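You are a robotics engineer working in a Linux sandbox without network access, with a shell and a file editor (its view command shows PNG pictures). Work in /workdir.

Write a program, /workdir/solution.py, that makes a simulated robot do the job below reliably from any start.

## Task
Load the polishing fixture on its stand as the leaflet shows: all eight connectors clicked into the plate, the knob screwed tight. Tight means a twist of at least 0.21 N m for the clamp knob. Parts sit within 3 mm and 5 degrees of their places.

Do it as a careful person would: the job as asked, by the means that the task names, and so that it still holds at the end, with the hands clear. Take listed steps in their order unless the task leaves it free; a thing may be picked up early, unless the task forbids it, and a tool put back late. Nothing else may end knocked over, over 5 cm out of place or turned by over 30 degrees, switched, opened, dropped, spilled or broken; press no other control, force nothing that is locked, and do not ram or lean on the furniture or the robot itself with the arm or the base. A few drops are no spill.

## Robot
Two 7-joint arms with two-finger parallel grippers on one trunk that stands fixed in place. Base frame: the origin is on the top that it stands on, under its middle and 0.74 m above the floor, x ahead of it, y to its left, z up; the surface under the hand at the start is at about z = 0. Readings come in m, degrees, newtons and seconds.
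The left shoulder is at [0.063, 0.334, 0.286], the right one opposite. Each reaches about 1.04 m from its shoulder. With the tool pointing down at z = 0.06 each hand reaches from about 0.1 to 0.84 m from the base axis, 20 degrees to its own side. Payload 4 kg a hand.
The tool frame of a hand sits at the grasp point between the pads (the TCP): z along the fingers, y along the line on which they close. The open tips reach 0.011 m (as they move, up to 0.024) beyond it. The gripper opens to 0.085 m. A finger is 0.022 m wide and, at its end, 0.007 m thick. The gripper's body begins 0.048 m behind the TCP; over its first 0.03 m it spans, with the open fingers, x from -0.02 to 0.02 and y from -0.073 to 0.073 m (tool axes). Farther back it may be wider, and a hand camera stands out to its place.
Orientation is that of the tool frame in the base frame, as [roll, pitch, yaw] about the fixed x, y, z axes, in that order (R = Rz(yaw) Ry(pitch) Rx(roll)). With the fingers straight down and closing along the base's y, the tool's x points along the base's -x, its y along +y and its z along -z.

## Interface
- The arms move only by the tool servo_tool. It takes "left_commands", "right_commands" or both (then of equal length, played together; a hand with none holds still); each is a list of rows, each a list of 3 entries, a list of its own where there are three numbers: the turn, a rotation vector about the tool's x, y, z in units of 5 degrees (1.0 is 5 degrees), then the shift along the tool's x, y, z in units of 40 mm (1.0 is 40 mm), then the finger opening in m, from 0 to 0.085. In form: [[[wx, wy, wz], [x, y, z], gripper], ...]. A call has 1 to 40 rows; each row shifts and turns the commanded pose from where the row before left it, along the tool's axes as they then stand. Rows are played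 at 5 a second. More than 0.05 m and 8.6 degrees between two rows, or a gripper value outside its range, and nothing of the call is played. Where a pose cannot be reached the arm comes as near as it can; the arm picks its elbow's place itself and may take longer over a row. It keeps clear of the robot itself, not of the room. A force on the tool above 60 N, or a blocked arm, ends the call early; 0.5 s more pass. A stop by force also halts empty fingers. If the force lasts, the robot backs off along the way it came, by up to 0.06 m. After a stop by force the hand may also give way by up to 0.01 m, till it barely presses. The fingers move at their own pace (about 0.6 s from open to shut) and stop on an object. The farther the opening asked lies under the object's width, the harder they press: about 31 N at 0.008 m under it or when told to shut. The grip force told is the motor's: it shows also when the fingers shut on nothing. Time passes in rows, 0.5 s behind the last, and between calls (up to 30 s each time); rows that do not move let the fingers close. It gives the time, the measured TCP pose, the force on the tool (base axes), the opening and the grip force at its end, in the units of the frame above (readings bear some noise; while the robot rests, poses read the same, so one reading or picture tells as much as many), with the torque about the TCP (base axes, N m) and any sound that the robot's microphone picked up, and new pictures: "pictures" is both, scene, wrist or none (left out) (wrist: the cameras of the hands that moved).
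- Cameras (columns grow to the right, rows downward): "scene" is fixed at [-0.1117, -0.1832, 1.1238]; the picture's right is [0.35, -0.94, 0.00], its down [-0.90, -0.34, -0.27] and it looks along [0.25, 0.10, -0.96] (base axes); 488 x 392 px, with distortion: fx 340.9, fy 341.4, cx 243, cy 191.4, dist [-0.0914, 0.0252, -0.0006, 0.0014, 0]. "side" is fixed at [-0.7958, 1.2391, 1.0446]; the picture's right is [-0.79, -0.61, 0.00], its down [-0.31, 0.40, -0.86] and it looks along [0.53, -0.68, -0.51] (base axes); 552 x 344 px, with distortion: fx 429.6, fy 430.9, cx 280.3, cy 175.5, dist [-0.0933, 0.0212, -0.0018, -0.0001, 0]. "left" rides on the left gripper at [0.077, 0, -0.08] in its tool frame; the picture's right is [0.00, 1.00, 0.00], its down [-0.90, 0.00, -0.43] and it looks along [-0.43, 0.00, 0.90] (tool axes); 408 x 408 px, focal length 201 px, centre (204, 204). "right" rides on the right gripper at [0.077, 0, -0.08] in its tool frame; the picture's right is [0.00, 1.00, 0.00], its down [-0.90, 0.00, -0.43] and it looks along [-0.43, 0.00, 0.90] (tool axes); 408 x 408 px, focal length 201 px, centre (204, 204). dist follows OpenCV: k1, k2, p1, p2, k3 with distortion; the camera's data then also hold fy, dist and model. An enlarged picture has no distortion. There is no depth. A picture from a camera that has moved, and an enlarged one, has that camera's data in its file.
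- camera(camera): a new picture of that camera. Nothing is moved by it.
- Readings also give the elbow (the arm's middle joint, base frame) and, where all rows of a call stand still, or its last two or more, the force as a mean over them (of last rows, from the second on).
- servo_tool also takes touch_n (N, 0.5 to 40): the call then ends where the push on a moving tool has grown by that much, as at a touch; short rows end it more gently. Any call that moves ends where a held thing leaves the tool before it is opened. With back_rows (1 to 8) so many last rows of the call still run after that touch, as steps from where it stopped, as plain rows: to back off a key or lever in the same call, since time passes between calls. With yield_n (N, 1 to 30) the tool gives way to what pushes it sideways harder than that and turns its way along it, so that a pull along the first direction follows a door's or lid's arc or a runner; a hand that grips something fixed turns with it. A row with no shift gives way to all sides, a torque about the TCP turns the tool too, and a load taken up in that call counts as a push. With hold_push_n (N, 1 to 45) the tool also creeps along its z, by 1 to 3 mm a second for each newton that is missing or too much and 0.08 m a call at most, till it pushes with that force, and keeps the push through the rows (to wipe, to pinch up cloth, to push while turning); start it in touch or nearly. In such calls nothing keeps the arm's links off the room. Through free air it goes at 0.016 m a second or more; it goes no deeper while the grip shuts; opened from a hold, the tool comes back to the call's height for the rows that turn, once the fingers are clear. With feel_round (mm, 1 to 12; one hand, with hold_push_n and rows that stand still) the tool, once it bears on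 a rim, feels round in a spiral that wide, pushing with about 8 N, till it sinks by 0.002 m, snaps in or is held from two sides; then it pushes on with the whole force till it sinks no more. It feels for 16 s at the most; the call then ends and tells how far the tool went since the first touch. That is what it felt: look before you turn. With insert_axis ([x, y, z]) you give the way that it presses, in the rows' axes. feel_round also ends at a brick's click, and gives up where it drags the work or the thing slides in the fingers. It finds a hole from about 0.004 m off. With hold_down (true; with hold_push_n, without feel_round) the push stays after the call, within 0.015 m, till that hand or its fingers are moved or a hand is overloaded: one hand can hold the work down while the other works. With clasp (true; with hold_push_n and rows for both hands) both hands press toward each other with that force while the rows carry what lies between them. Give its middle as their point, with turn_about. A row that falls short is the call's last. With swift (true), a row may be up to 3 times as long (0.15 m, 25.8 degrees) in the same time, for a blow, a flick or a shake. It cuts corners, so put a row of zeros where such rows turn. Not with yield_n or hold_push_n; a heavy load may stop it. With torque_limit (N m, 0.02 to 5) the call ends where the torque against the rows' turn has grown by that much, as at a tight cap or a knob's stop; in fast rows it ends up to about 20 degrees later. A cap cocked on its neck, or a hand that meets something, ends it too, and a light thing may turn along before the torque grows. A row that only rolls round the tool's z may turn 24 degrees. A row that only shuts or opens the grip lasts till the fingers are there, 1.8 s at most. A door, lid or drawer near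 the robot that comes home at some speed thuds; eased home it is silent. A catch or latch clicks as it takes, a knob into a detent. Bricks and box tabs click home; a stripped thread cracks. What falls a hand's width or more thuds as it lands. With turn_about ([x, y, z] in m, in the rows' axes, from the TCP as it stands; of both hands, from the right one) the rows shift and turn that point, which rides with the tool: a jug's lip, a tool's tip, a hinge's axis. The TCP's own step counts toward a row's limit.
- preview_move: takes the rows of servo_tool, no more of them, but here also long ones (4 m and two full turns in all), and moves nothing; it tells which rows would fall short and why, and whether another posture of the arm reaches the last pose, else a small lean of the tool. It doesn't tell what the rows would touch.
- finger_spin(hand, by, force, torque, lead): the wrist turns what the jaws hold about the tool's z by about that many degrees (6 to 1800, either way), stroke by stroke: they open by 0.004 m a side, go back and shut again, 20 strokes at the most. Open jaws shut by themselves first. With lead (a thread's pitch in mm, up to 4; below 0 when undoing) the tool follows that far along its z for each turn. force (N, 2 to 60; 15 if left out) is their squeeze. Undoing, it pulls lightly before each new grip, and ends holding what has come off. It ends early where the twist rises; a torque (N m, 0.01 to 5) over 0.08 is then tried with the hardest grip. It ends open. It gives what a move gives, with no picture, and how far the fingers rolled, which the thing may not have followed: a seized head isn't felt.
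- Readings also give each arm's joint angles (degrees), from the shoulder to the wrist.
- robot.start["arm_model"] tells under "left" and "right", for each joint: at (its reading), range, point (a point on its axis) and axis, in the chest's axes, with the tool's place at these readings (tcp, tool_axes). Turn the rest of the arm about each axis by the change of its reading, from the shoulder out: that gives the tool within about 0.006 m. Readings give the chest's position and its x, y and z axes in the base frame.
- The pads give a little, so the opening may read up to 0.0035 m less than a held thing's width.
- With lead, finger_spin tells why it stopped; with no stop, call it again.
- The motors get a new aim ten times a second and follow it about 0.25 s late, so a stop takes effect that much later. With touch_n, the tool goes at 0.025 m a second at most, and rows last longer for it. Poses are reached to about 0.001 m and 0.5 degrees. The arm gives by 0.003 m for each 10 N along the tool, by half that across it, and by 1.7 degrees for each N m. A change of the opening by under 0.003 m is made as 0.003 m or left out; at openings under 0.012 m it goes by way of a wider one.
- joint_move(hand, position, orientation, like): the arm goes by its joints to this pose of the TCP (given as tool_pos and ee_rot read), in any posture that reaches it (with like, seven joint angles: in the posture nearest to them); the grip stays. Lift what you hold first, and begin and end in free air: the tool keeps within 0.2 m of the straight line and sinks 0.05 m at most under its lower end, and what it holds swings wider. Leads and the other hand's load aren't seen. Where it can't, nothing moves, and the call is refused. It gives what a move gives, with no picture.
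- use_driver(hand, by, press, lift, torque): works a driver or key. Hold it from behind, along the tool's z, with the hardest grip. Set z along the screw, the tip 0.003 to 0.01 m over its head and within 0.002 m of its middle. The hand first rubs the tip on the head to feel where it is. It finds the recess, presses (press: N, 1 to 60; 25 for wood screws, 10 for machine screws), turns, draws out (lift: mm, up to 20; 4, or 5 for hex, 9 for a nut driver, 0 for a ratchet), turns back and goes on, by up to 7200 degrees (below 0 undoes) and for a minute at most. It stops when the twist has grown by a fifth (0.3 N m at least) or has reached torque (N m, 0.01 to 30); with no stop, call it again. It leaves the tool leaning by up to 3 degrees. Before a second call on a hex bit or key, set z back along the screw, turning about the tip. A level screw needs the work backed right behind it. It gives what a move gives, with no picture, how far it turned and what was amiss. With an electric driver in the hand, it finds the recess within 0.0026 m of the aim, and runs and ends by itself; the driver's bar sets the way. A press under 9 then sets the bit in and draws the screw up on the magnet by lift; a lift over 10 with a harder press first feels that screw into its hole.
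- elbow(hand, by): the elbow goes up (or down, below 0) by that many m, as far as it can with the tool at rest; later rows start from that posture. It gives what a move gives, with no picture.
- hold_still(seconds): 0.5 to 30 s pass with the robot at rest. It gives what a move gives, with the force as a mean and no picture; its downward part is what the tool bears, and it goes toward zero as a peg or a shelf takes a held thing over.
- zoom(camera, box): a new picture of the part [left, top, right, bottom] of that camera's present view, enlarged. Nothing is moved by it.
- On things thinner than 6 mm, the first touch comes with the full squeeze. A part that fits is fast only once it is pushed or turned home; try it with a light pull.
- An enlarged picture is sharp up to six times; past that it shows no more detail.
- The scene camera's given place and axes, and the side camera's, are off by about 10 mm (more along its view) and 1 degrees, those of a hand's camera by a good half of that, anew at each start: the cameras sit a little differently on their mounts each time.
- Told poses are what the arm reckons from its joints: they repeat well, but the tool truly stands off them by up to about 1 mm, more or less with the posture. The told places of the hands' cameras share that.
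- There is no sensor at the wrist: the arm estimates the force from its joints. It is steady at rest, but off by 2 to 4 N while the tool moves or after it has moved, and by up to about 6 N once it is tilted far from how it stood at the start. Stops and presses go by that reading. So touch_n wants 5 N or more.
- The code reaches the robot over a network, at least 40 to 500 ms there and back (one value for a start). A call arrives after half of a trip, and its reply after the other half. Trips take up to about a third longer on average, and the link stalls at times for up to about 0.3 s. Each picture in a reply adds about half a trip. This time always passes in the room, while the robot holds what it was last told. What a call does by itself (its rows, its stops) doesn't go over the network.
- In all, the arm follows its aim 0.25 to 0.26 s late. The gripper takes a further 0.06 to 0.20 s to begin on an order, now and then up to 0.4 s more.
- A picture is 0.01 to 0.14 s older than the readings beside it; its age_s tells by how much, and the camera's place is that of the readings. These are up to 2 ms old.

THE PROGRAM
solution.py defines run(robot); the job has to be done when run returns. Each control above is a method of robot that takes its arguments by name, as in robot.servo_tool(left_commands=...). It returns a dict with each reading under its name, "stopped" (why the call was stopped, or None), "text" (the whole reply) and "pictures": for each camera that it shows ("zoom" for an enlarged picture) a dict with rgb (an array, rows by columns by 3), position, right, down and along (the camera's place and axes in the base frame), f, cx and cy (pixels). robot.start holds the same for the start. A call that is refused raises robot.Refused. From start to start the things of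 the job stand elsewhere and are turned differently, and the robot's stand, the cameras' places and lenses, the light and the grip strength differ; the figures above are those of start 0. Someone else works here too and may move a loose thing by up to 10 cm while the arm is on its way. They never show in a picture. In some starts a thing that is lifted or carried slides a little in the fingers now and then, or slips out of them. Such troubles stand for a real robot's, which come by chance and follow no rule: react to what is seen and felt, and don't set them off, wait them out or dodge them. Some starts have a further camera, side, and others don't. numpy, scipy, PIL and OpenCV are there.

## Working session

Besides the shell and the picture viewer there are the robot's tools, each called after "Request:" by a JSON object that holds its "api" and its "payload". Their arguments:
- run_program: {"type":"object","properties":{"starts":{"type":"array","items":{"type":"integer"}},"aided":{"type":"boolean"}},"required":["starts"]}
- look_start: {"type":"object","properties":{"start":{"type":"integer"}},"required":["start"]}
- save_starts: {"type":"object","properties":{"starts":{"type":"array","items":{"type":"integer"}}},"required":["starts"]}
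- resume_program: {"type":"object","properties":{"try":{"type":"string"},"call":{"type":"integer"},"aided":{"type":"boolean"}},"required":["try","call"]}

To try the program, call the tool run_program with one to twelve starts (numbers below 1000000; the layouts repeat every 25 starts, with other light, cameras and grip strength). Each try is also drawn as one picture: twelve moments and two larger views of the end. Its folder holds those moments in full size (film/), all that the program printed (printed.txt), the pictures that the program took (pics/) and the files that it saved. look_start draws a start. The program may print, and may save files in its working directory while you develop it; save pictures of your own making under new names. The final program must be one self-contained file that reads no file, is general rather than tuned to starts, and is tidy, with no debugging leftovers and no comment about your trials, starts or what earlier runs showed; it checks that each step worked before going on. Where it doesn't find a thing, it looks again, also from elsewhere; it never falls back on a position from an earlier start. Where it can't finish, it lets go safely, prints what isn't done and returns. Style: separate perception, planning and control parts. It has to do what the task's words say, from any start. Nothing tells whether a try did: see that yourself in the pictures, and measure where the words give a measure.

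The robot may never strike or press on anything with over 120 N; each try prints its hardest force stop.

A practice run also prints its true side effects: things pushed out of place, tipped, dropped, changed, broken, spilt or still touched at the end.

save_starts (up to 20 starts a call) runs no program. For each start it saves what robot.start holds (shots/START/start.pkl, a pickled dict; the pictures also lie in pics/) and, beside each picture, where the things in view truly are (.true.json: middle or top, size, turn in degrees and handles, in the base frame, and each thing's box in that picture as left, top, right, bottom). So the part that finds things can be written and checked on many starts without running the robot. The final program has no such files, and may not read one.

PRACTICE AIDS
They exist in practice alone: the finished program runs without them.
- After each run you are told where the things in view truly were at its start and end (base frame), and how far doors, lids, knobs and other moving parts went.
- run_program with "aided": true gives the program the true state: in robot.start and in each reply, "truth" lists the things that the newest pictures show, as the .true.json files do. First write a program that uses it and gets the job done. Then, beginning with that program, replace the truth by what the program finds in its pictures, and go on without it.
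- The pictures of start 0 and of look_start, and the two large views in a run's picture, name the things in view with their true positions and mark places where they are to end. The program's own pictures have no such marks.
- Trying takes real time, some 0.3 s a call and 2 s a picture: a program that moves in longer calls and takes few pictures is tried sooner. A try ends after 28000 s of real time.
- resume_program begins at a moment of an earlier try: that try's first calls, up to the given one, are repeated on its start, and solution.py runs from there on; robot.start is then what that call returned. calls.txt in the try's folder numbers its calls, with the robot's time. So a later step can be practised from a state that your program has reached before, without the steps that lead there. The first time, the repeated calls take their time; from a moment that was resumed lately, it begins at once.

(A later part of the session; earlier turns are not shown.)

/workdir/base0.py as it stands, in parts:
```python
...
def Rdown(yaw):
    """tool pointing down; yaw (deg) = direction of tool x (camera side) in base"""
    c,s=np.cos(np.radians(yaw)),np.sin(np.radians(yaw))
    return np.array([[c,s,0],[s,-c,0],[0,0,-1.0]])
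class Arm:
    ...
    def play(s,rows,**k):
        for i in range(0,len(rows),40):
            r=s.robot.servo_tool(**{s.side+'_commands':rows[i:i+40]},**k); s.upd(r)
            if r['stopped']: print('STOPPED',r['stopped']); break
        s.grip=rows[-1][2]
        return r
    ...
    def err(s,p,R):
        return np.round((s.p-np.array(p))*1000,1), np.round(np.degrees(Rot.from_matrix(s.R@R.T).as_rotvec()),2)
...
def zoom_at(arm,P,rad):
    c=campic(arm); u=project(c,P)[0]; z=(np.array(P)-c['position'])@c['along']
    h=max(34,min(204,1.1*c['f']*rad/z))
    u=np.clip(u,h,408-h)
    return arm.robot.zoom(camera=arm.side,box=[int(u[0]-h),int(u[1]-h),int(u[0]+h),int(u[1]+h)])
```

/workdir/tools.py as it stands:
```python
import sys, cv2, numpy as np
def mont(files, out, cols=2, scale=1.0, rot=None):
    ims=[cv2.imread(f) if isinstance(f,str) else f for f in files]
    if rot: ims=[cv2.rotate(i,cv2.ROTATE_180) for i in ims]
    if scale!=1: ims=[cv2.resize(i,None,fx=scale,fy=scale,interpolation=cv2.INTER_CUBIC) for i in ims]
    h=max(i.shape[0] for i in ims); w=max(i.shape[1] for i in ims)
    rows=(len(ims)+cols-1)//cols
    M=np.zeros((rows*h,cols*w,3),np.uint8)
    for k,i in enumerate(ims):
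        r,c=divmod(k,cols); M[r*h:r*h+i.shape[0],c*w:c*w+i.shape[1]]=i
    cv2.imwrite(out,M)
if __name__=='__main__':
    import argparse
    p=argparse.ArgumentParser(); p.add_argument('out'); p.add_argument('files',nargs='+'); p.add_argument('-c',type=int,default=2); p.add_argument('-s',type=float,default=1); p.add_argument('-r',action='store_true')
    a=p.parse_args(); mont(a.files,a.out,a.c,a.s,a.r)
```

View /workdir/v/a.png

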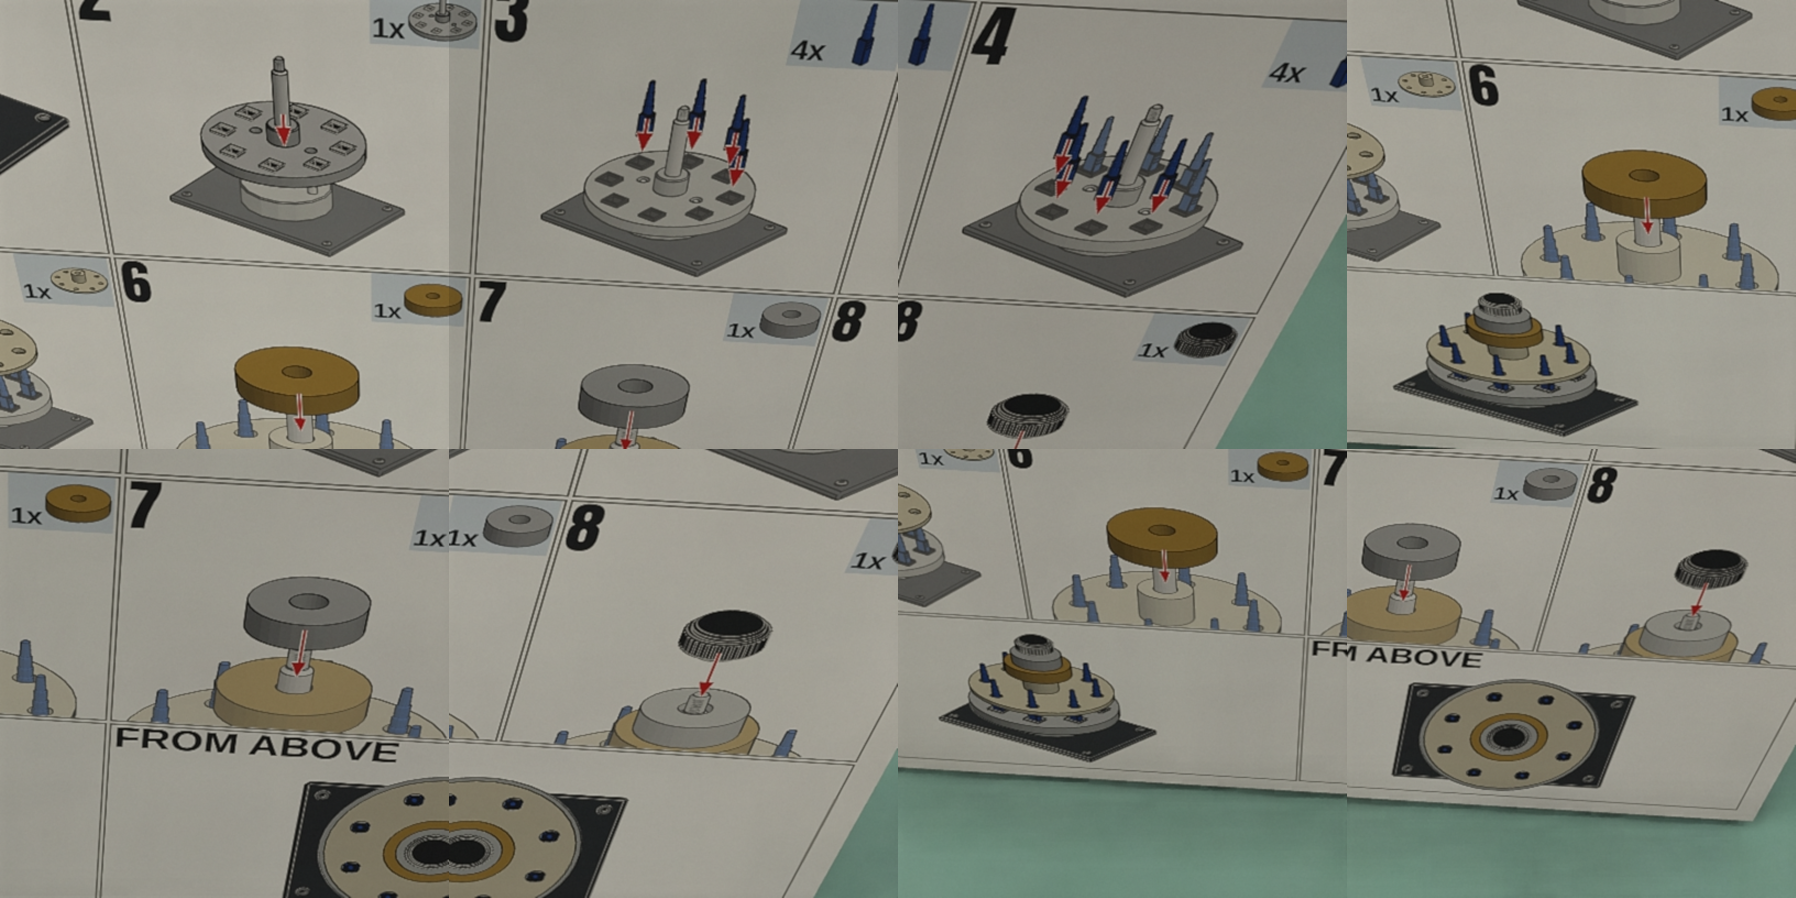

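View /workdir/v/b.png

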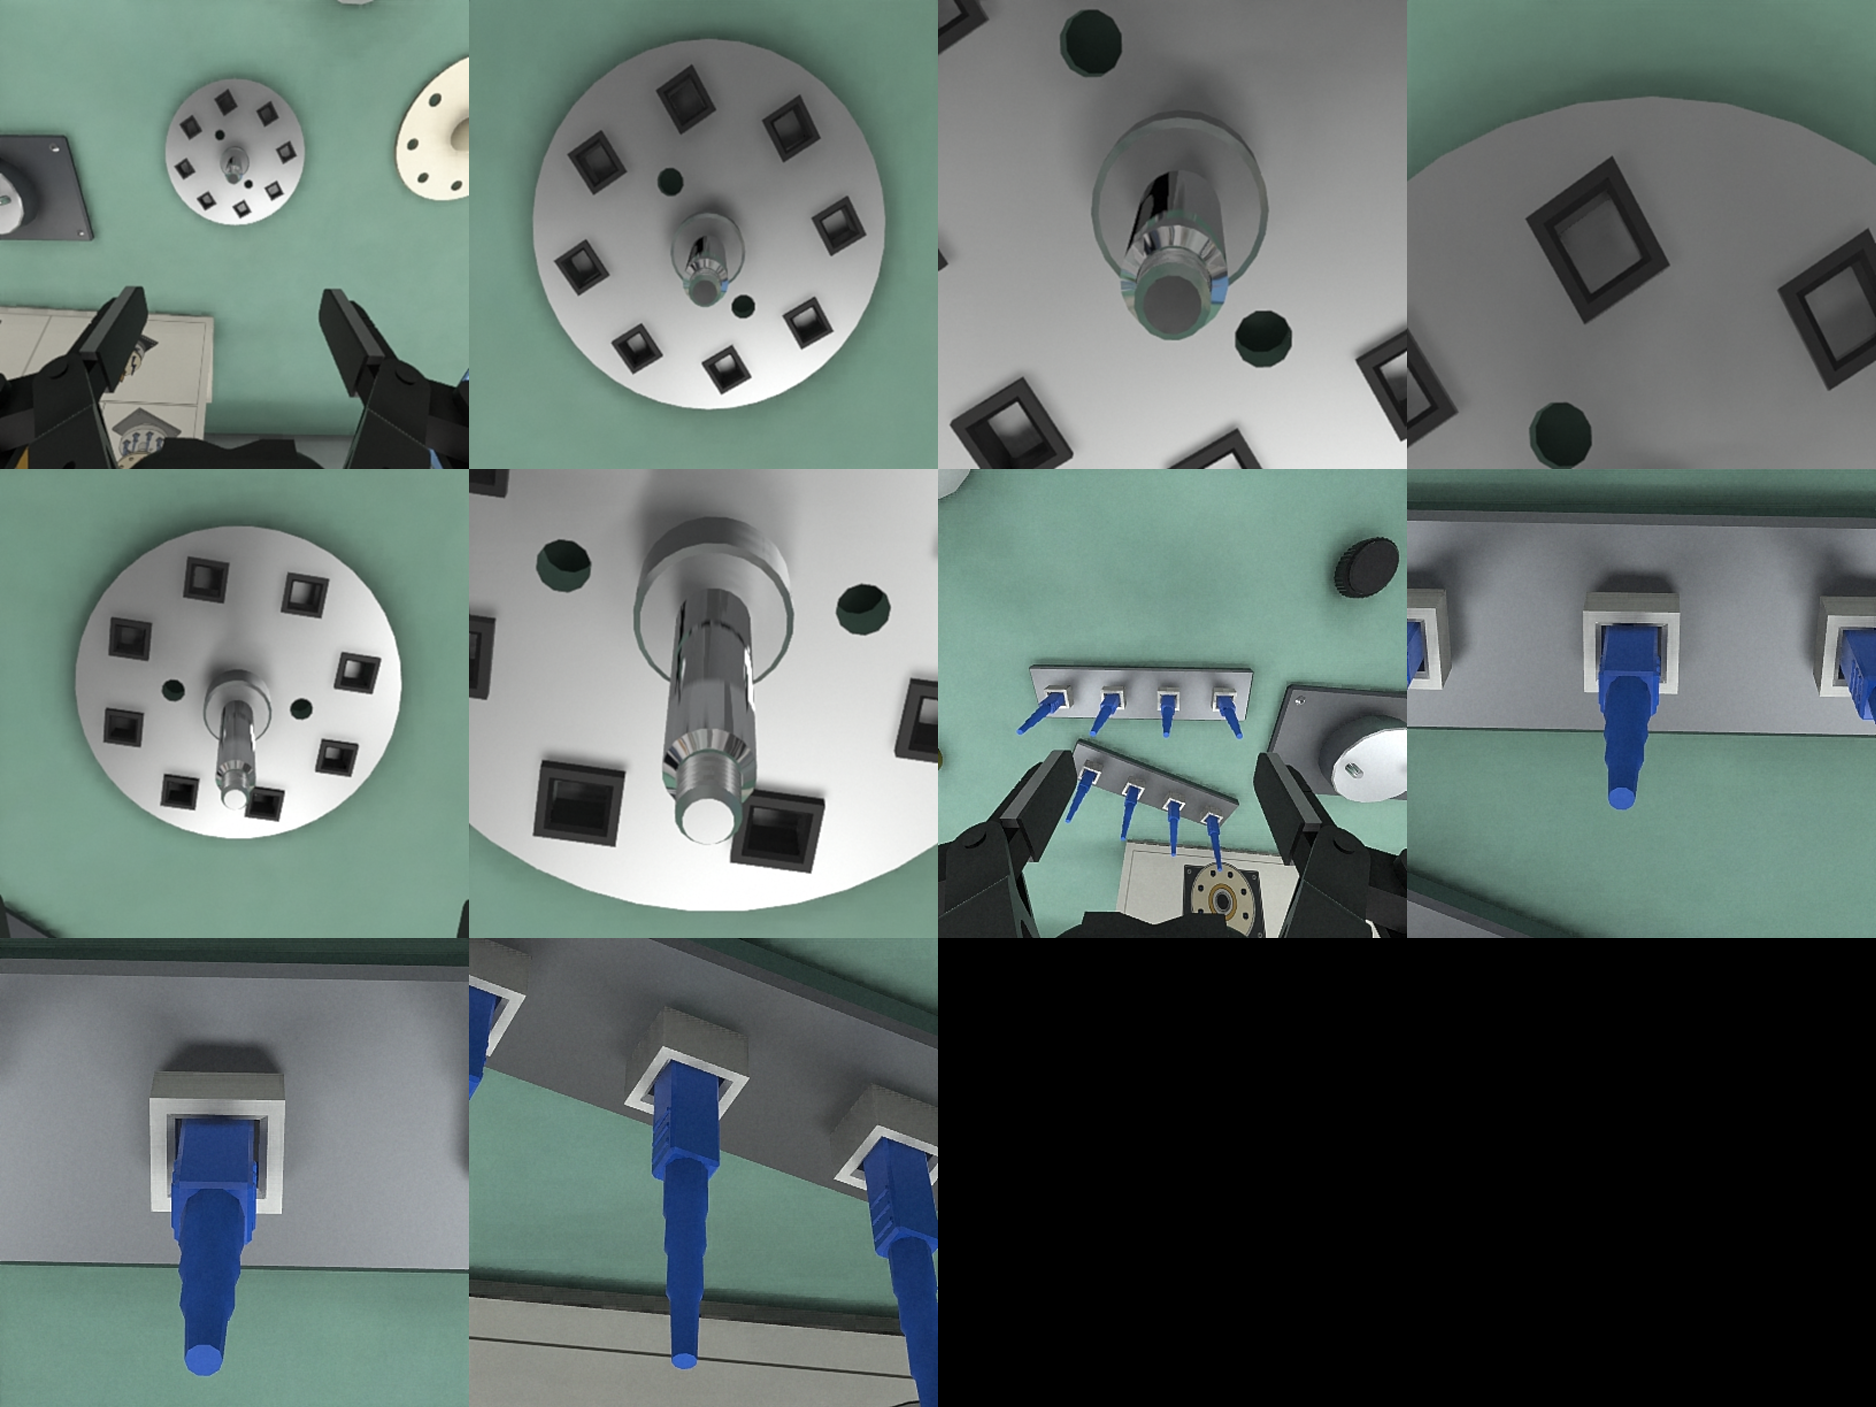

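```bash
cd /workdir
cat >> base0.py <<'EOF'
LOG=[]
def shot(arm,tag,P=None,rad=None):
    r=arm.robot.camera(camera=arm.side) if P is None else zoom_at(arm,P,rad)
    pic=list(r['pictures'].values())[0]
    LOG.append(dict(tag=tag,side=arm.side,pic=pic,p=arm.p.copy(),R=arm.R.copy(),gap=arm.gap,q=arm.q.copy()))
def save(): pickle.dump(LOG,open('log.pkl','wb'))
def turn_go(arm,p,yaw,tilt=0,**k):
    """go with unwrapped yaw path"""
    y0=getattr(arm,'yaw',180.0); t0=getattr(arm,'tilt',0.0)
    n=max(1,int(np.ceil(abs(yaw-y0)/60)))
    p0=arm.p.copy(); p=np.array(p,float)
    wps=[(p0+(p-p0)*i/n, Rdown(y0+(yaw-y0)*i/n)@Rot.from_euler('y',t0+(tilt-t0)*i/n,degrees=True).as_matrix()) for i in range(1,n+1)]
    rows=arm.rows(wps); rows+= [[[0,0,0],[0,0,0],rows[-1][2]]]*2
    r=arm.play(rows,**k); arm.yaw=yaw; arm.tilt=tilt
    print(arm.side,r['t'],np.round(p,3),yaw,tilt,*arm.err(p,wps[-1][1]),arm.q)
    return r
def view(arm,P,yaw,h,back=0.03,tilt=0):
    """camera looks at P; tcp h above z of P"""
    R=Rdown(yaw)@Rot.from_euler('y',tilt,degrees=True).as_matrix()
    p=np.array(P)-R@np.array([back,0,h])
    return turn_go(arm,p,yaw,tilt)
EOF
cat > exp.py <<'EOF'
def run(robot):
    L=Arm(robot,'left'); Rr=Arm(robot,'right')
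    PL=np.array([0.221,0.239,0.012]); ST=np.array([0.245,0.0,0.03]); BG=np.array([0.197,0.452,0.01]); KN=np.array([0.121,-0.059,0.01])
    turn_go(L,[0.30,0.239,0.36],180)
    def platepics(a):
        shot(a,'plate',PL,0.068)
    view(L,PL,200,0.16,0.0); platepics(L)
    view(L,PL,260,0.16,0.0); platepics(L)
    view(L,PL,330,0.16,0.0); platepics(L); shot(L,'full')
    view(L,PL,400,0.16,0.0); platepics(L)
    view(L,PL,330,0.28,-0.05); platepics(L)
    view(L,PL,330,0.13,0.03); platepics(L); shot(L,'post',PL+[0,0,0.06],0.03)
    for a in (32+22.5,32+22.5-90,32+22.5+90):
        shot(L,'socket',PL+0.048*np.array([np.cos(np.radians(a)),np.sin(np.radians(a)),0]),0.012)
    view(L,PL,330,0.15,0.0,-25); platepics(L); shot(L,'post',PL+[0,0,0.06],0.035)
    view(L,PL,250,0.15,0.0,-35); platepics(L); shot(L,'post',PL+[0,0,0.06],0.035); shot(L,'post',PL+[0,0,0.075],0.015)
    view(L,PL,250,0.17,0.0,0)
    turn_go(L,[0.27,0.5,0.2],330); shot(L,'guide',BG,0.068); shot(L,'full')
    turn_go(L,[0.28,0.5,0.12],400); shot(L,'guide',BG,0.068); shot(L,'guide',BG+[0,0,0.01],0.025)
    turn_go(L,[0.25,0.58,0.1],440,-10); shot(L,'guide',BG,0.068); shot(L,'guide',BG+[0,0,0.01],0.025)
    turn_go(L,[0.27,0.3,0.2],330)
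    view(L,ST,270,0.13,0.03); shot(L,'stand',ST,0.1); shot(L,'stand',ST,0.04)
    view(L,ST,180,0.12,0.0); shot(L,'stand',ST,0.1); shot(L,'stand',ST,0.04)
    view(L,ST,180,0.10,0.0,-20); shot(L,'stand',ST,0.1); shot(L,'stand',ST,0.04); shot(L,'full')
    view(L,KN,330,0.10,0.0,0); shot(L,'knob',KN,0.02); shot(L,'full')
    view(L,KN,400,0.06,0.0,0); shot(L,'knob',KN,0.02); shot(L,'full')
    turn_go(L,[0.2,0.0,0.15],330)
    C=np.array([0.216,-0.173,0.03])
    view(L,C,364,0.08,0.0); shot(L,'holder',[0.217,-0.194,0.02],0.09); shot(L,'conn',C,0.03); shot(L,'conn',C-[0,0,0.01],0.012)
    view(L,C,274,0.08,0.0); shot(L,'holder',[0.217,-0.194,0.02],0.09); shot(L,'conn',C,0.03)
    C=np.array([0.221,-0.257,0.03])
    view(L,C,274,0.06,0.0,-25); shot(L,'conn',C,0.035); shot(L,'conn',C-[0,0,0.01],0.012)
    view(L,C,184,0.06,0.0,-25); shot(L,'conn',C,0.035); shot(L,'conn',C-[0,0,0.01],0.012)
    view(L,C,230,0.10,0.0,0); shot(L,'conn',C,0.035); shot(L,'holder',[0.217,-0.194,0.02],0.09)
    RG=np.array([0.296,-0.411,0.007])
    turn_go(L,[0.2,-0.25,0.2],270); shot(L,'ring',RG,0.035); shot(L,'full')
    turn_go(L,[0.15,-0.15,0.2],200); shot(L,'sring',[0.011,-0.189,0.007],0.03); shot(L,'full')
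    save()
EOF
cat base0.py exp.py > solution.py
```

```text
(no output)
```

Request:
{"api": "run_program", "payload": {"starts": [0]}}

```text
start 0: the program ran to its end; ended at 73 s after 75 calls; force stops 0; side effects: none; picture: runs/004_start0/film.png
truly, at the start (base frame, m): polishing plate middle [0.221, 0.239, 0.047], turned 32.0 degrees; boot guide middle [0.197, 0.452, 0.015], turned -12.0 degrees; large ring weight middle [0.296, -0.411, 0.007], turned -36.0 degrees; small ring weight middle [0.011, -0.189, 0.007], turned -132.0 degrees; cured connector middle [0.213, -0.131, 0.036], turned -86.0 degrees; cured connector middle [0.216, -0.173, 0.036], turned -86.0 degrees; cured connector middle [0.219, -0.215, 0.036], turned -86.0 degrees; cured connector middle [0.221, -0.257, 0.036], turned -86.0 degrees; cured connector middle [0.341, -0.121, 0.036], turned -112.0 degrees; cured connector middle [0.326, -0.16, 0.036], turned -112.0 degrees; cured connector middle [0.31, -0.199, 0.036], turned -112.0 degrees; cured connector middle [0.295, -0.238, 0.036], turned -112.0 degrees; clamp knob middle [0.121, -0.059, 0.009], turned -91.0 degrees; leaflet middle [0.509, -0.003, 0.133], turned -93.0 degrees; far connector holder middle [0.318, -0.179, 0.009], turned -112.0 degrees; near connector holder middle [0.217, -0.194, 0.009], turned -86.0 degrees
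truly, at the end (base frame, m): polishing plate middle [0.221, 0.239, 0.047], turned 32.0 degrees; boot guide middle [0.197, 0.452, 0.015], turned -12.0 degrees; large ring weight middle [0.296, -0.411, 0.007], turned -36.0 degrees; small ring weight middle [0.011, -0.189, 0.007], turned -132.0 degrees; cured connector middle [0.213, -0.131, 0.036], turned -86.0 degrees; cured connector middle [0.216, -0.173, 0.036], turned -86.0 degrees; cured connector middle [0.219, -0.215, 0.036], turned -86.0 degrees; cured connector middle [0.221, -0.257, 0.036], turned -86.0 degrees; cured connector middle [0.341, -0.121, 0.036], turned -112.0 degrees; cured connector middle [0.326, -0.16, 0.036], turned -112.0 degrees; cured connector middle [0.31, -0.199, 0.036], turned -112.0 degrees; cured connector middle [0.295, -0.238, 0.036], turned -112.0 degrees; clamp knob middle [0.121, -0.059, 0.009], turned -91.0 degrees; near connector holder middle [0.217, -0.194, 0.009], turned -86.0 degrees; far connector holder middle [0.318, -0.179, 0.009], turned -112.0 degrees; leaflet middle [0.509, -0.003, 0.133], turned -93.0 degrees
71.6   5. ]
left 19.0 [0.195 0.254 0.142] 330 0 [ 4.7 -2.2  8.4] [-0.   0.   0.1] [-25.4  -6.1 -48.  145.   -7.2  39.3  12.9]
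left 21.4 [0.276 0.207 0.148] 330 -25 [ 0.  -0.6  0.1] [ 0.29 -0.05 -0.33] [  0.5  31.5 -41.3 113.8  16.7  68.3 -21.5]
left 24.7 [0.192 0.158 0.135] 250 -35 [0.4 0.1 0.3] [0.03 0.08 0.26] [ 40.3  39.5 -54.  122.   38.7  77.4 -11.5]
left 27.6 [0.221 0.239 0.182] 250 0 [-0.3 -0.4 -0.5] [-0.09  0.03 -0.2 ] [ -57.4   26.3 -109.   137.6   30.4   55.5   38.2]
left 30.7 [0.27 0.5  0.2 ] 330 0 [-0.8  0.7  0.6] [-0.04  0.14  0.1 ] [-104.8   36.3  -96.6  123.6   39.6   67.2   18.7]
left 33.9 [0.28 0.5  0.12] 400 0 [ 0.2 -0.4 -0.6] [-0.08 -0.06  0.1 ] [-83.9  26.8 -60.1 130.9  36.5  40.9 -42.5]
left 36.2 [0.25 0.58 0.1 ] 440 -10 [-0.1  0.   0. ] [ 0.06 -0.21  0.03] [-90.4  35.1 -47.2 118.5  26.6  48.  -53. ]
left 40.1 [0.27 0.3  0.2 ] 330 0 [-0.1  0.2  0.3] [0.24 0.21 0.2 ] [ -78.9   21.3 -104.6  131.5   24.9   57.   -11.2]
left 42.7 [0.245 0.03  0.16 ] 270 0 [-0.7 -0.1  0.4] [-0.3 -0.1 -0.3] [ 10.5  35.4 -70.  115.3  40.1  57.9 -10.1]
left 46.3 [0.245 0.    0.15 ] 180 0 [-0.1 -0.4 -0.4] [-0.1  0.2  0.1] [ 12.6  54.1 -85.8 111.2  56.8  74.4  62.1]
left 48.0 [0.211 0.    0.124] 180 -20 [-0.3  1.  -0.1] [-0.   0.1  0.2] [ 34.6  46.2 -73.7 122.6  68.7  73.1  34.1]
left 53.4 [ 0.121 -0.059  0.11 ] 330 0 [ 1.2 -0.4 -0.1] [ 0.12 -0.19 -0.2 ] [ 50.7  35.1 -43.8 111.5  33.3  46.9 -82.9]
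left 56.5 [ 0.121 -0.059  0.07 ] 400 0 [-0.5  0.5 -0.5] [ 0.33 -0.24 -0.1 ] [  66.8   34.1  -20.2  114.4   20.2   35.2 -140.5]
left 59.6 [0.2  0.   0.15] 330 0 [ 0.3  0.6 -0.6] [-0.35  0.2   0.2 ] [ 29.9  27.6 -49.8 115.3  27.5  49.2 -65.2]
left 61.6 [ 0.216 -0.173  0.11 ] 364 0 [-0.8 -0.7 -0.7] [ 0.09  0.11 -0.  ] [ 54.2  45.4 -32.7  84.7  26.9  57.9 -97.7]
left 65.2 [ 0.216 -0.173  0.11 ] 274 0 [0.  0.8 0.4] [ 0.11 -0.19 -0.  ] [ 44.6  52.8 -54.   84.6  45.1  66.1 -20.6]
left 66.4 [ 0.223 -0.282  0.084] 274 -25 [-4.9 70.4 16.7] [-16.07  -1.01  -0.07] [ 54.2  61.3 -50.5  63.6  42.6  82.  -13.8]
left 67.9 [ 0.196 -0.259  0.084] 184 -25 [17.7 36.7 12.7] [-7.11  6.29 68.99] [ 62.1  65.4 -48.9  54.1  47.9  92.1   5.1]
left 69.4 [ 0.221 -0.257  0.13 ] 230 0 [-2.3 10.8 -8.4] [ 3.92 -2.78  6.8 ] [ 55.   62.2 -56.6  60.7  50.4  83.2  20. ]
left 70.3 [ 0.2  -0.25  0.2 ] 270 0 [ 18.7   3.8 -78.7] [  4.72  -1.19 -33.07] [ 55.   62.2 -56.6  60.7  50.3  83.2  20. ]
left 72.8 [ 0.15 -0.15  0.2 ] 200 0 [ 0.  -0.8 -0.4] [ 0.29 -0.21  0.1 ] [ 43.   50.7 -73.5  85.3  48.8  80.7  41.1]
```

```bash
cd /workdir; head -8 runs/004_start0/printed.txt; ls runs/004_start0; python3 - <<'EOF'
import pickle, cv2
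from tools import mont
L=pickle.load(open('runs/004_start0/log.pkl','rb'))
ims=[]
for i,e in enumerate(L):
    im=cv2.cvtColor(e['pic']['rgb'],cv2.COLOR_RGB2BGR).copy(); cv2.putText(im,f"{i} {e['tag']}",(3,18),0,0.6,(0,0,255),2); ims.append(im)
print(len(ims))
mont(ims[8:28],'v/a.png',5,0.9); mont(ims[28:],'v/b.png',6,0.8)
EOF
```

```text
left 2.6 [0.3   0.239 0.36 ] 180 0 [-0.2  0.3 -0.4] [ 0.  -0.1  0.1] [ 14.6  -7.6  -4.9 103.8  -0.7  83.8 160.6]
left 4.7 [0.221 0.239 0.172] 200 0 [-0.2 -0.6  0.5] [ 0.09  0.35 -0.1 ] [ 15.6  -4.5 -12.4 139.6  -1.5  45.1 133.3]
left 7.4 [0.221 0.239 0.172] 260 0 [ 0.4  0.3 -0.6] [-0.13 -0.18  0.2 ] [ 10.7  -4.8 -16.6 140.   -2.   44.3  74.1]
left 10.4 [0.221 0.239 0.172] 330 0 [ 0.6  0.5 -0.1] [-0.01 -0.22  0.  ] [  4.7  -4.8 -22.  139.7  -2.5  44.6   5. ]
left 13.5 [0.221 0.239 0.172] 400 0 [0.  0.1 0.3] [-0.12  0.29 -0.2 ] [ -1.5  -4.7 -27.5 139.4  -3.4  45.  -63.3]
left 16.5 [0.264 0.214 0.292] 330 0 [-0.2 -0.6  0.3] [-0.   0.   0.1] [  8.   -8.6 -17.9 116.6  -2.8  71.6   5. ]
left 19.0 [0.195 0.254 0.142] 330 0 [ 4.7 -2.2  8.4] [-0.   0.   0.1] [-25.4  -6.1 -48.  145.   -7.2  39.3  12.9]
left 21.4 [0.276 0.207 0.148] 330 -25 [ 0.  -0.6  0.1] [ 0.29 -0.05 -0.33] [  0.5  31.5 -41.3 113.8  16.7  68.3 -21.5]
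calls.txt
film
film.png
log.pkl
pics
printed.txt
solution.py
48
```

View /workdir/v/a.png

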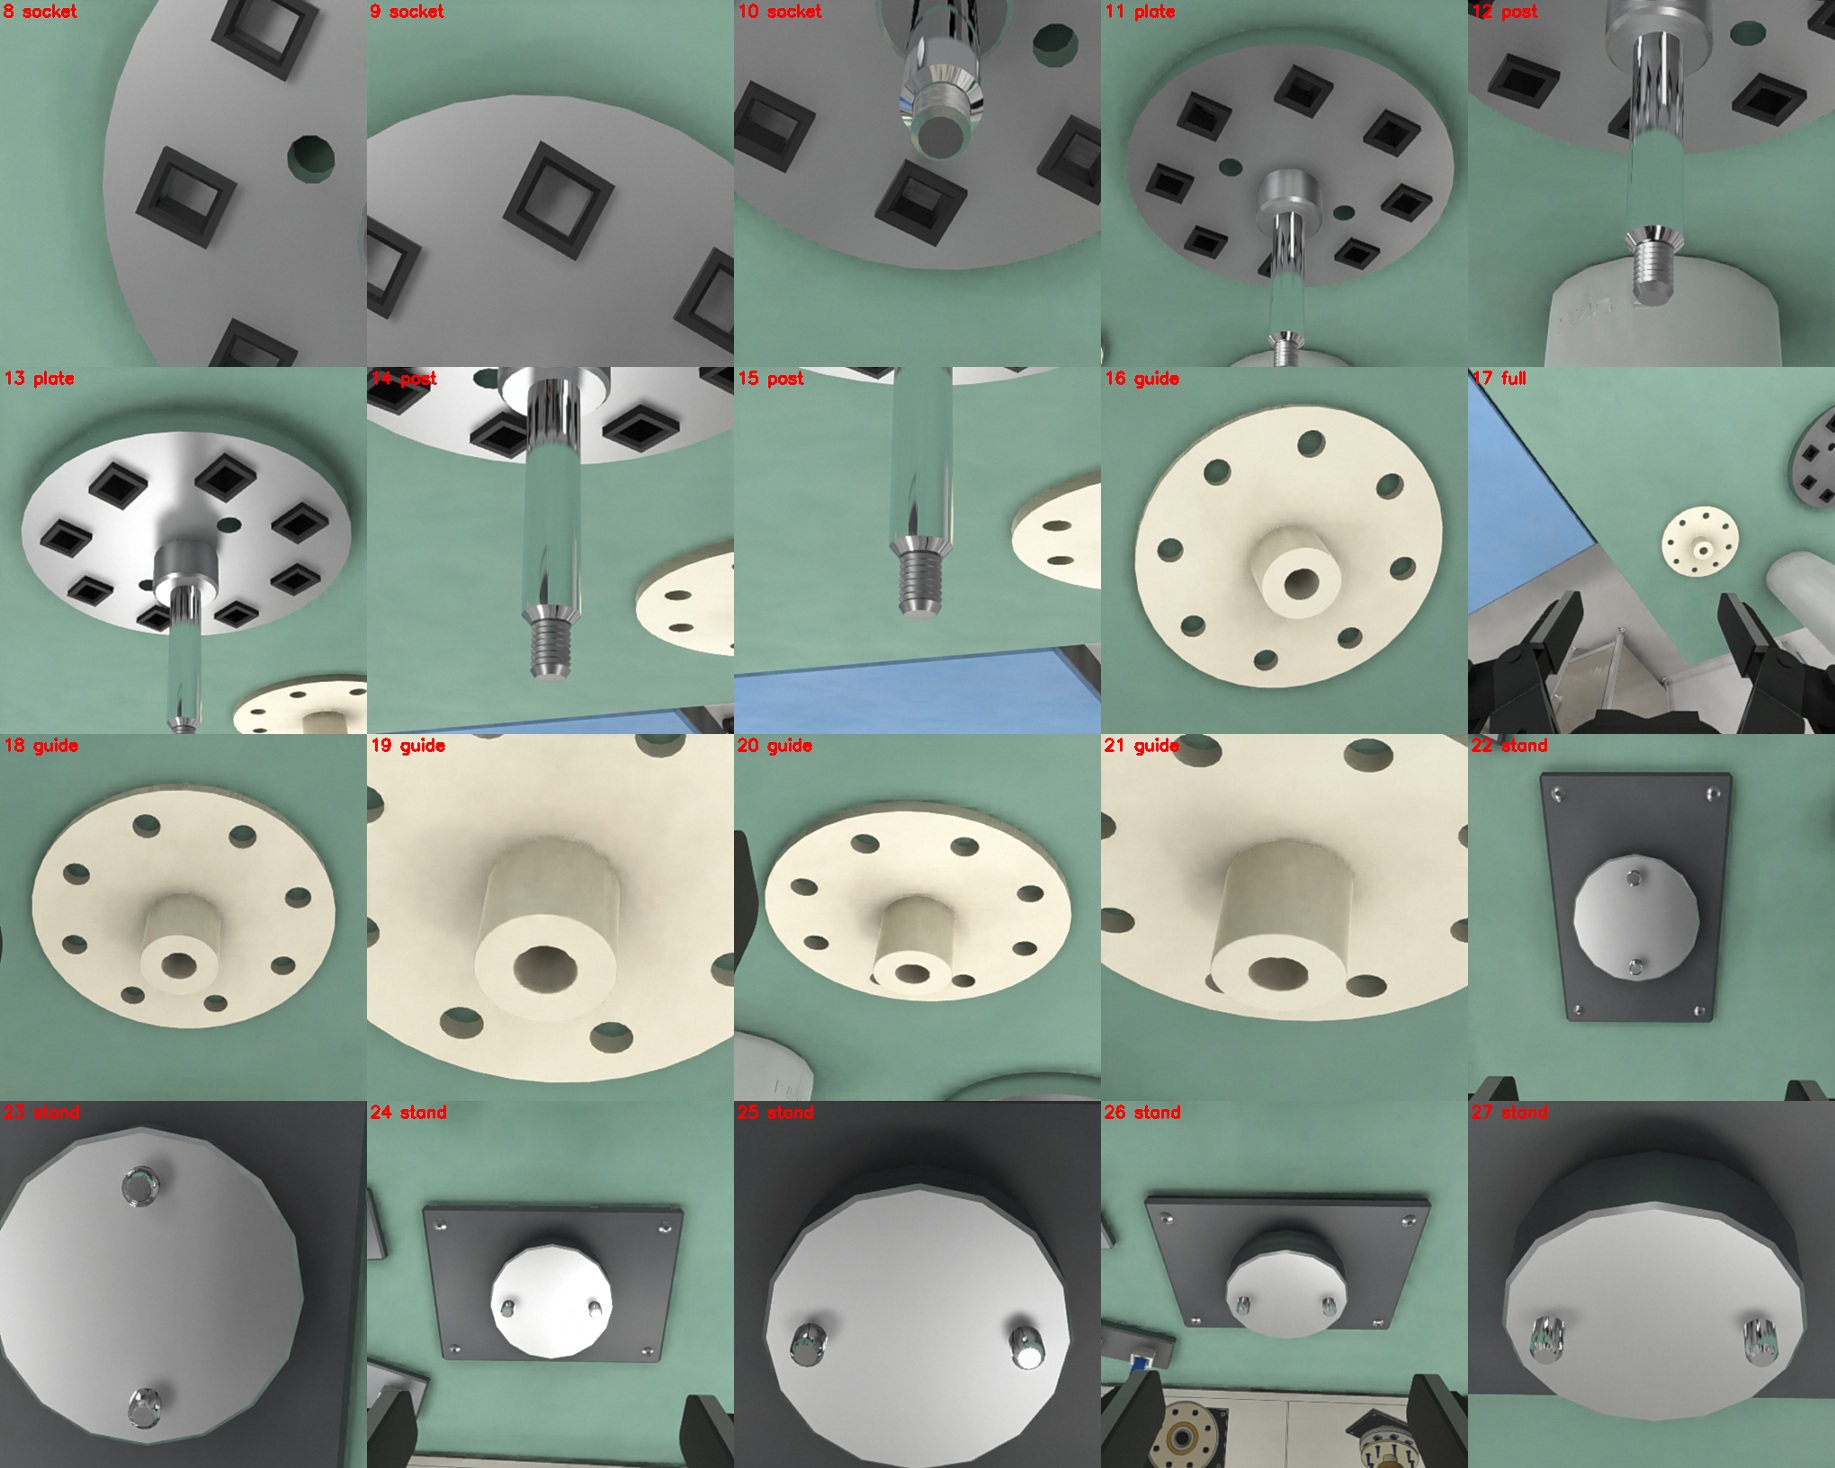

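View /workdir/v/b.png

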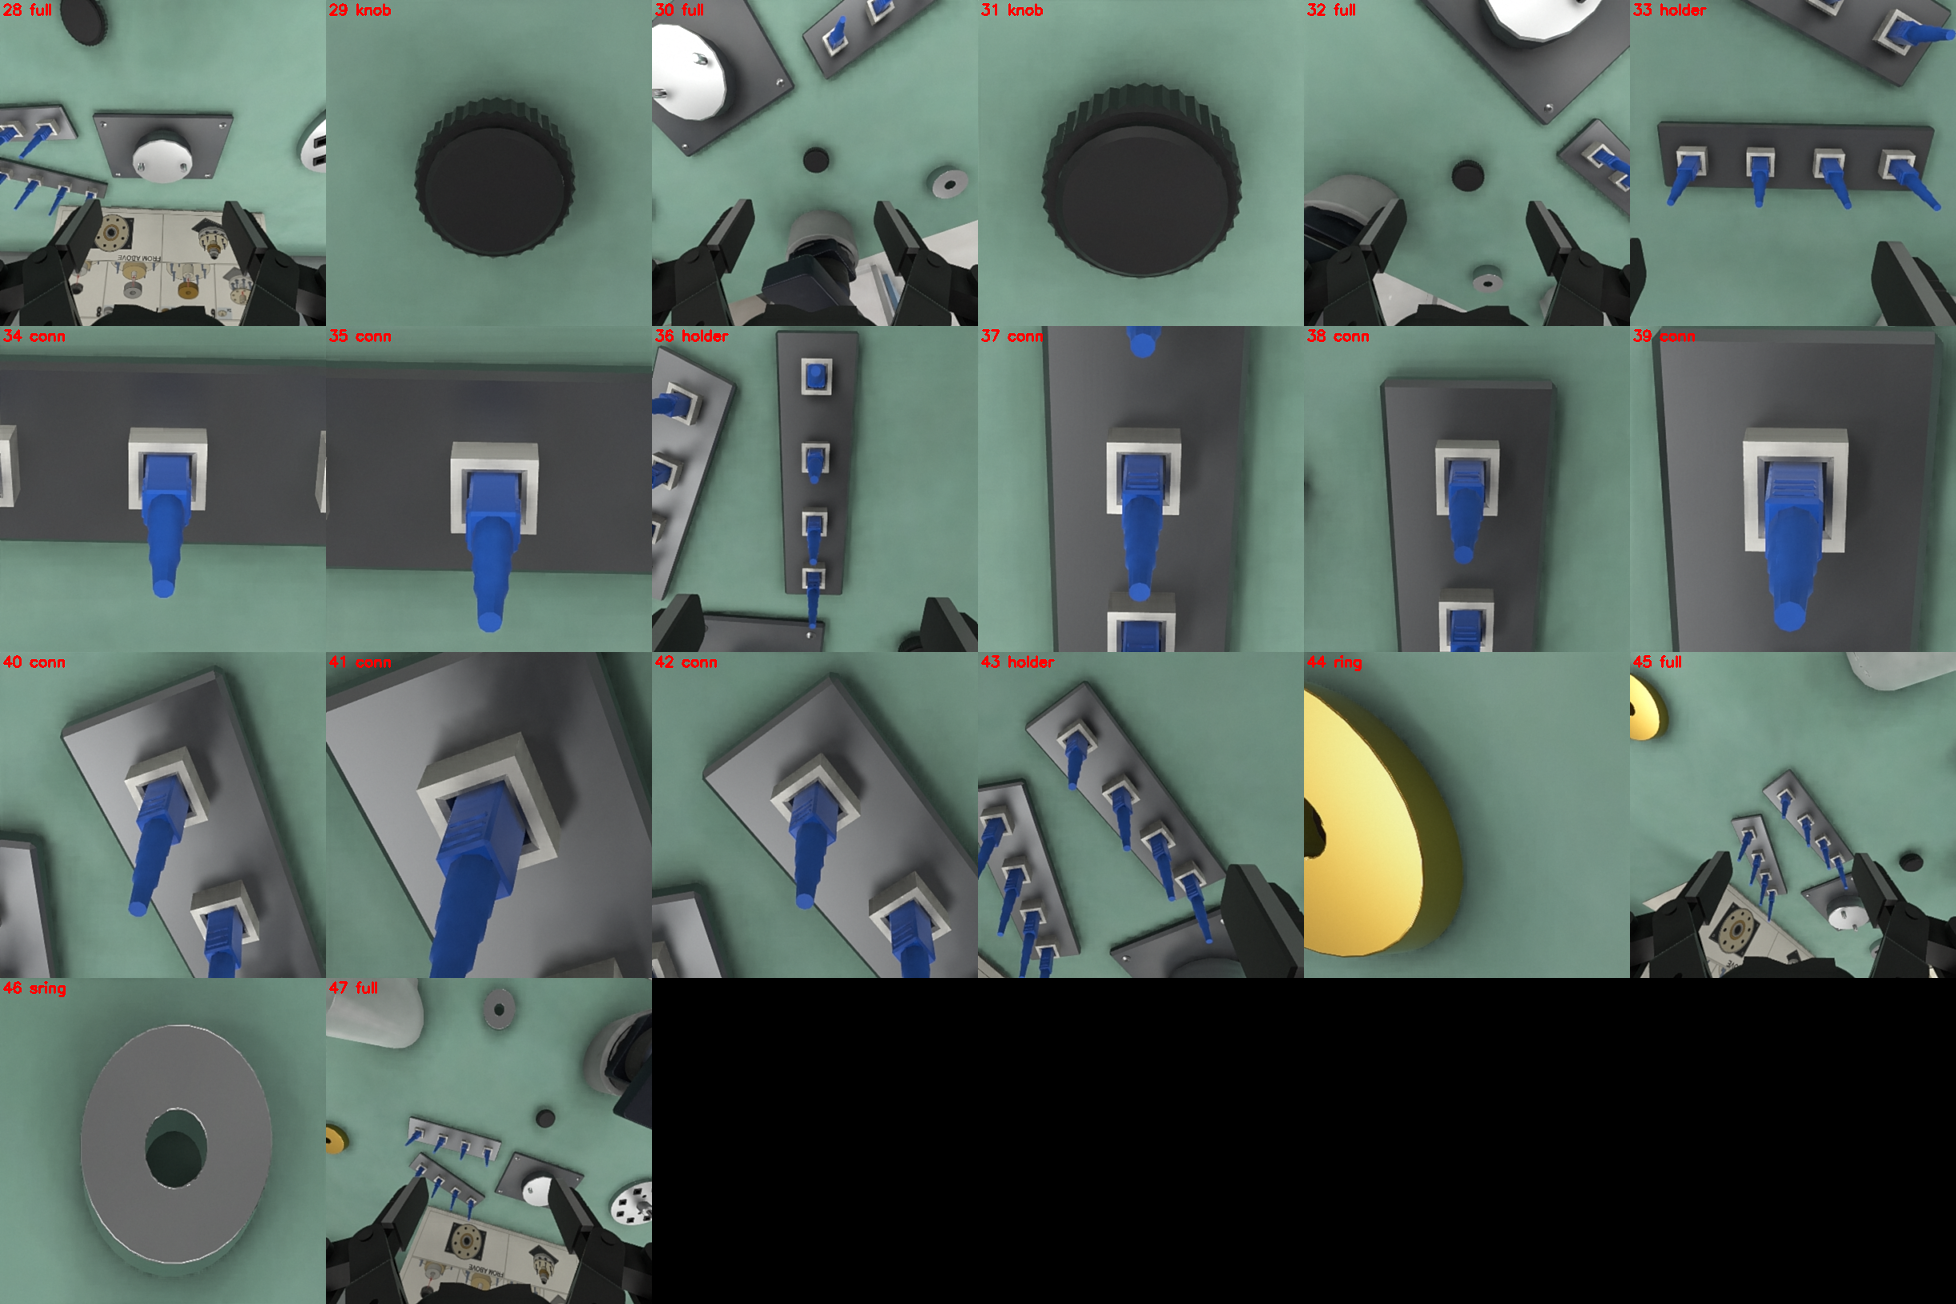

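```bash
cd /workdir; cat > fit0.py <<'EOF'
import numpy as np, cv2, pickle
from scipy.spatial.transform import Rotation as Rot
from scipy.optimize import least_squares
from scipy.ndimage import map_coordinates, gaussian_filter1d
def Rz(d):
    c,s=np.cos(np.radians(d)),np.sin(np.radians(d)); return np.array([[c,-s,0],[s,c,0],[0,0,1.]])
def cam(e,cal):
    """true camera: told camera corrected by (dx,dy,dz mm, rx,ry,rz deg) in camera axes"""
    p=e['pic']; A=np.stack([p['right'],p['down'],p['along']],1); U,_,V=np.linalg.svd(A); A=U@V
    return p['position']+A@(np.array(cal[:3])/1000), A@Rot.from_rotvec(np.radians(cal[3:6])).as_matrix(), p['f'],p['cx'],p['cy']
def proj(c,P):
    d=(P-c[0])@c[1]; return np.stack([c[3]+c[2]*d[:,0]/d[:,2],c[4]+c[2]*d[:,1]/d[:,2]],1)
def back(c,uv,z):
    uv=np.atleast_2d(uv); d=np.stack([(uv[:,0]-c[3])/c[2],(uv[:,1]-c[4])/c[2],np.ones(len(uv))],1)@c[1].T
    return c[0]+d*((z-c[0][2])/d[:,2])[:,None]
def circle(x,y,z,r,n,pol=0):
    a=np.arange(n)*2*np.pi/n; N=np.stack([np.cos(a),np.sin(a),0*a],1)
    return np.hstack([np.array([x,y,z])+r*N,N,np.full((n,1),pol)])
def rect(x,y,z,a,b,n,pol=0,m=0.8):
    t=np.linspace(-m,m,n); o=[]
    for s in (1,-1):
        o+= [[x+s*a/2,y+u*b/2,z,s,0,0,pol] for u in t]+[[x+u*a/2,y+s*b/2,z,0,s,0,pol] for u in t]
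    return np.array(o)
def place(M,x,y,yaw):
    R=Rz(yaw); o=M.copy(); o[:,:3]=M[:,:3]@R.T/1000+[x/1000,y/1000,0]; o[:,3:6]=M[:,3:6]@R.T; return o
def search(img,c,M,w):
    u=proj(c,M[:,:3]); T=np.cross([0,0,1.],M[:,3:6]); t=proj(c,M[:,:3]+1e-4*T)-u; t/=np.linalg.norm(t,axis=1)[:,None]
    n=np.stack([t[:,1],-t[:,0]],1); n*=np.sign(np.sum(n*(proj(c,M[:,:3]+1e-4*M[:,3:6])-u),1))[:,None]
    s=np.arange(-w-2,w+2.01,0.25)
    pr=0
    for k in (-1,0,1):
        xy=u[:,None]+n[:,None]*s[None,:,None]+k*t[:,None]
        pr=pr+np.stack([map_coordinates(img[...,ch],[xy[...,1],xy[...,0]],order=1,mode='nearest') for ch in range(3)],-1)/3
    g=gaussian_filter1d(pr,3,axis=1,order=1)*4
    mag=np.linalg.norm(g,axis=2)/1.73
    pol=M[:,6:7]; mag=np.where(pol*g.mean(2)<0,0,mag)
    mag=mag[:,7:-7]; s=s[7:-7]
    i=np.argmax(mag[:,1:-1],1)+1; r=np.arange(len(M)); a,b,cc=mag[r,i-1],mag[r,i],mag[r,i+1]
    d=s[i]+0.25*np.clip(0.5*(a-cc)/np.minimum(a-2*b+cc,-1e-9),-1,1)
    ok=(b>3)&(b>=a)&(b>=cc)&(u.min(1)>3)&(u[:,0]<img.shape[1]-4)&(u[:,1]<img.shape[0]-4)
    return u+n*d[:,None],n,ok
def solve(views,model,par,free,ws,prior={},verbose=True):
    """model(par,view,cam)->M world; par dict"""
    imgs=[v['pic']['rgb'].astype(np.float32) for v in views]
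    def cams(p): 
        out=[]
        for k,v in enumerate(views):
            c=cam(v,[p['c%d'%i] for i in range(6)])
            c=(c[0]+np.array([p.get('v%d%s'%(k,a),0) for a in 'xyz'])/1000,)+c[1:]
            c=c[:3]+(c[3]+p.get('pp',0),c[4]+p.get('pp',0))
            out.append(c)
        return out
    for w in ws:
        cs=cams(par); obs=[]
        for v,im,c in zip(views,imgs,cs):
            M=model(par,v); q,n,ok=search(im,c,M,w)
            if M.shape[1]>7: 
                face=np.sum((c[0]-M[:,:3])*M[:,3:6],1)
                ok&=(M[:,7]==0)|(face*M[:,7]>0)
            obs.append((q,n,ok))
        def res(x,split=False):
            p=dict(par); p.update(zip(free,x))
            o=[np.sum((proj(c,model(p,v)[:,:3])-q)*n,1)[ok] for v,c,(q,n,ok) in zip(views,cams(p),obs)]
            if split: return o
            return np.concatenate(o+[[ (p[k]-m)/s*0.3 for k,(m,s) in prior.items()]])
        r=least_squares(res,[par[k] for k in free],loss='cauchy',f_scale=max(0.3,w/6),x_scale='jac',max_nfev=15)
        par=dict(par); par.update(zip(free,r.x))
    if verbose:
        print('mad',[round(float(np.median(np.abs(o))),2) for o in res(r.x,True)])
        print({k:round(float(par[k]),2) for k in free})
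    return par,cams(par)
def draw(v,c,M,s=2):
    im=cv2.resize(cv2.cvtColor(v['pic']['rgb'],cv2.COLOR_RGB2BGR),None,fx=s,fy=s,interpolation=cv2.INTER_CUBIC)
    for u in (proj(c,M[:,:3])+0.5)*s-0.5:
        if np.abs(u).max()<5000: cv2.circle(im,(int(u[0]*8),int(u[1]*8)),8,(0,0,255),-1,cv2.LINE_AA,3)
    return im
EOF
cat > m1.py <<'EOF'
from fit0 import *
from tools import mont
L=pickle.load(open('runs/004_start0/log.pkl','rb'))
V=[e for e in L if e['tag']=='plate']
# blob init
for e in V[:6]:
    g=cv2.cvtColor(e['pic']['rgb'],cv2.COLOR_RGB2GRAY); m=(g<cv2.medianBlur(g,101)*0.55).astype(np.uint8)
    m=cv2.morphologyEx(m,cv2.MORPH_CLOSE,np.ones((3,3)))
    cs=[c for c in cv2.findContours(m,cv2.RETR_EXTERNAL,cv2.CHAIN_APPROX_NONE)[0] if cv2.contourArea(c)>600]
    c=cam(e,[0]*6); P=np.array([back(c,np.array(cv2.minAreaRect(k)[0]),0.014)[0] for k in cs])[:,:2]*1000
    print(len(P),P.mean(0).round(1),np.linalg.norm(P-P.mean(0),axis=1).round(1),e['pic']['f'],e['pic']['cx'],e['pic']['cy'],[np.round(cv2.minAreaRect((back(c,k[:,0].astype(float),0.014)[:,:2]*1000).astype(np.float32))[1],1) for k in cs[:1]])
EOF
python3 m1.py
```

```text
10 [215.8 240.3] [54.7 55.1 48.8 33.9  6.6 49.4 42.3 43.  39.6 51.5] 684.5 207.4 295.8 [array([16.7, 14.2])]
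8 [221.8 242.6] [48.5 48.4 48.4 48.2 48.2 48.3 48.4 48.5] 678.8 202.3 296.7 [array([16.1, 15.4])]
8 [219.  240.1] [48.4 48.5 48.2 48.4 48.4 48.2 48.4 48.4] 678.8 202.3 295.0 [array([15.8, 15.8])]
8 [220.3 236.8] [48.5 48.3 48.6 48.3 48.4 48.5 48.3 48.4] 678.8 205.7 300.1 [array([16.9, 14.5])]
8 [217.4 240.2] [48.2 48.4 48.2 48.3 48.2 48.1 48.4 48.3] 1026.7 209.1 316.2 [array([15.8, 15.9])]
8 [219.5 240. ] [48.5 48.5 48.2 48.4 48.4 48.3 48.5 48.4] 595.2 204.0 332.6 [array([15.8, 15.4])]
```

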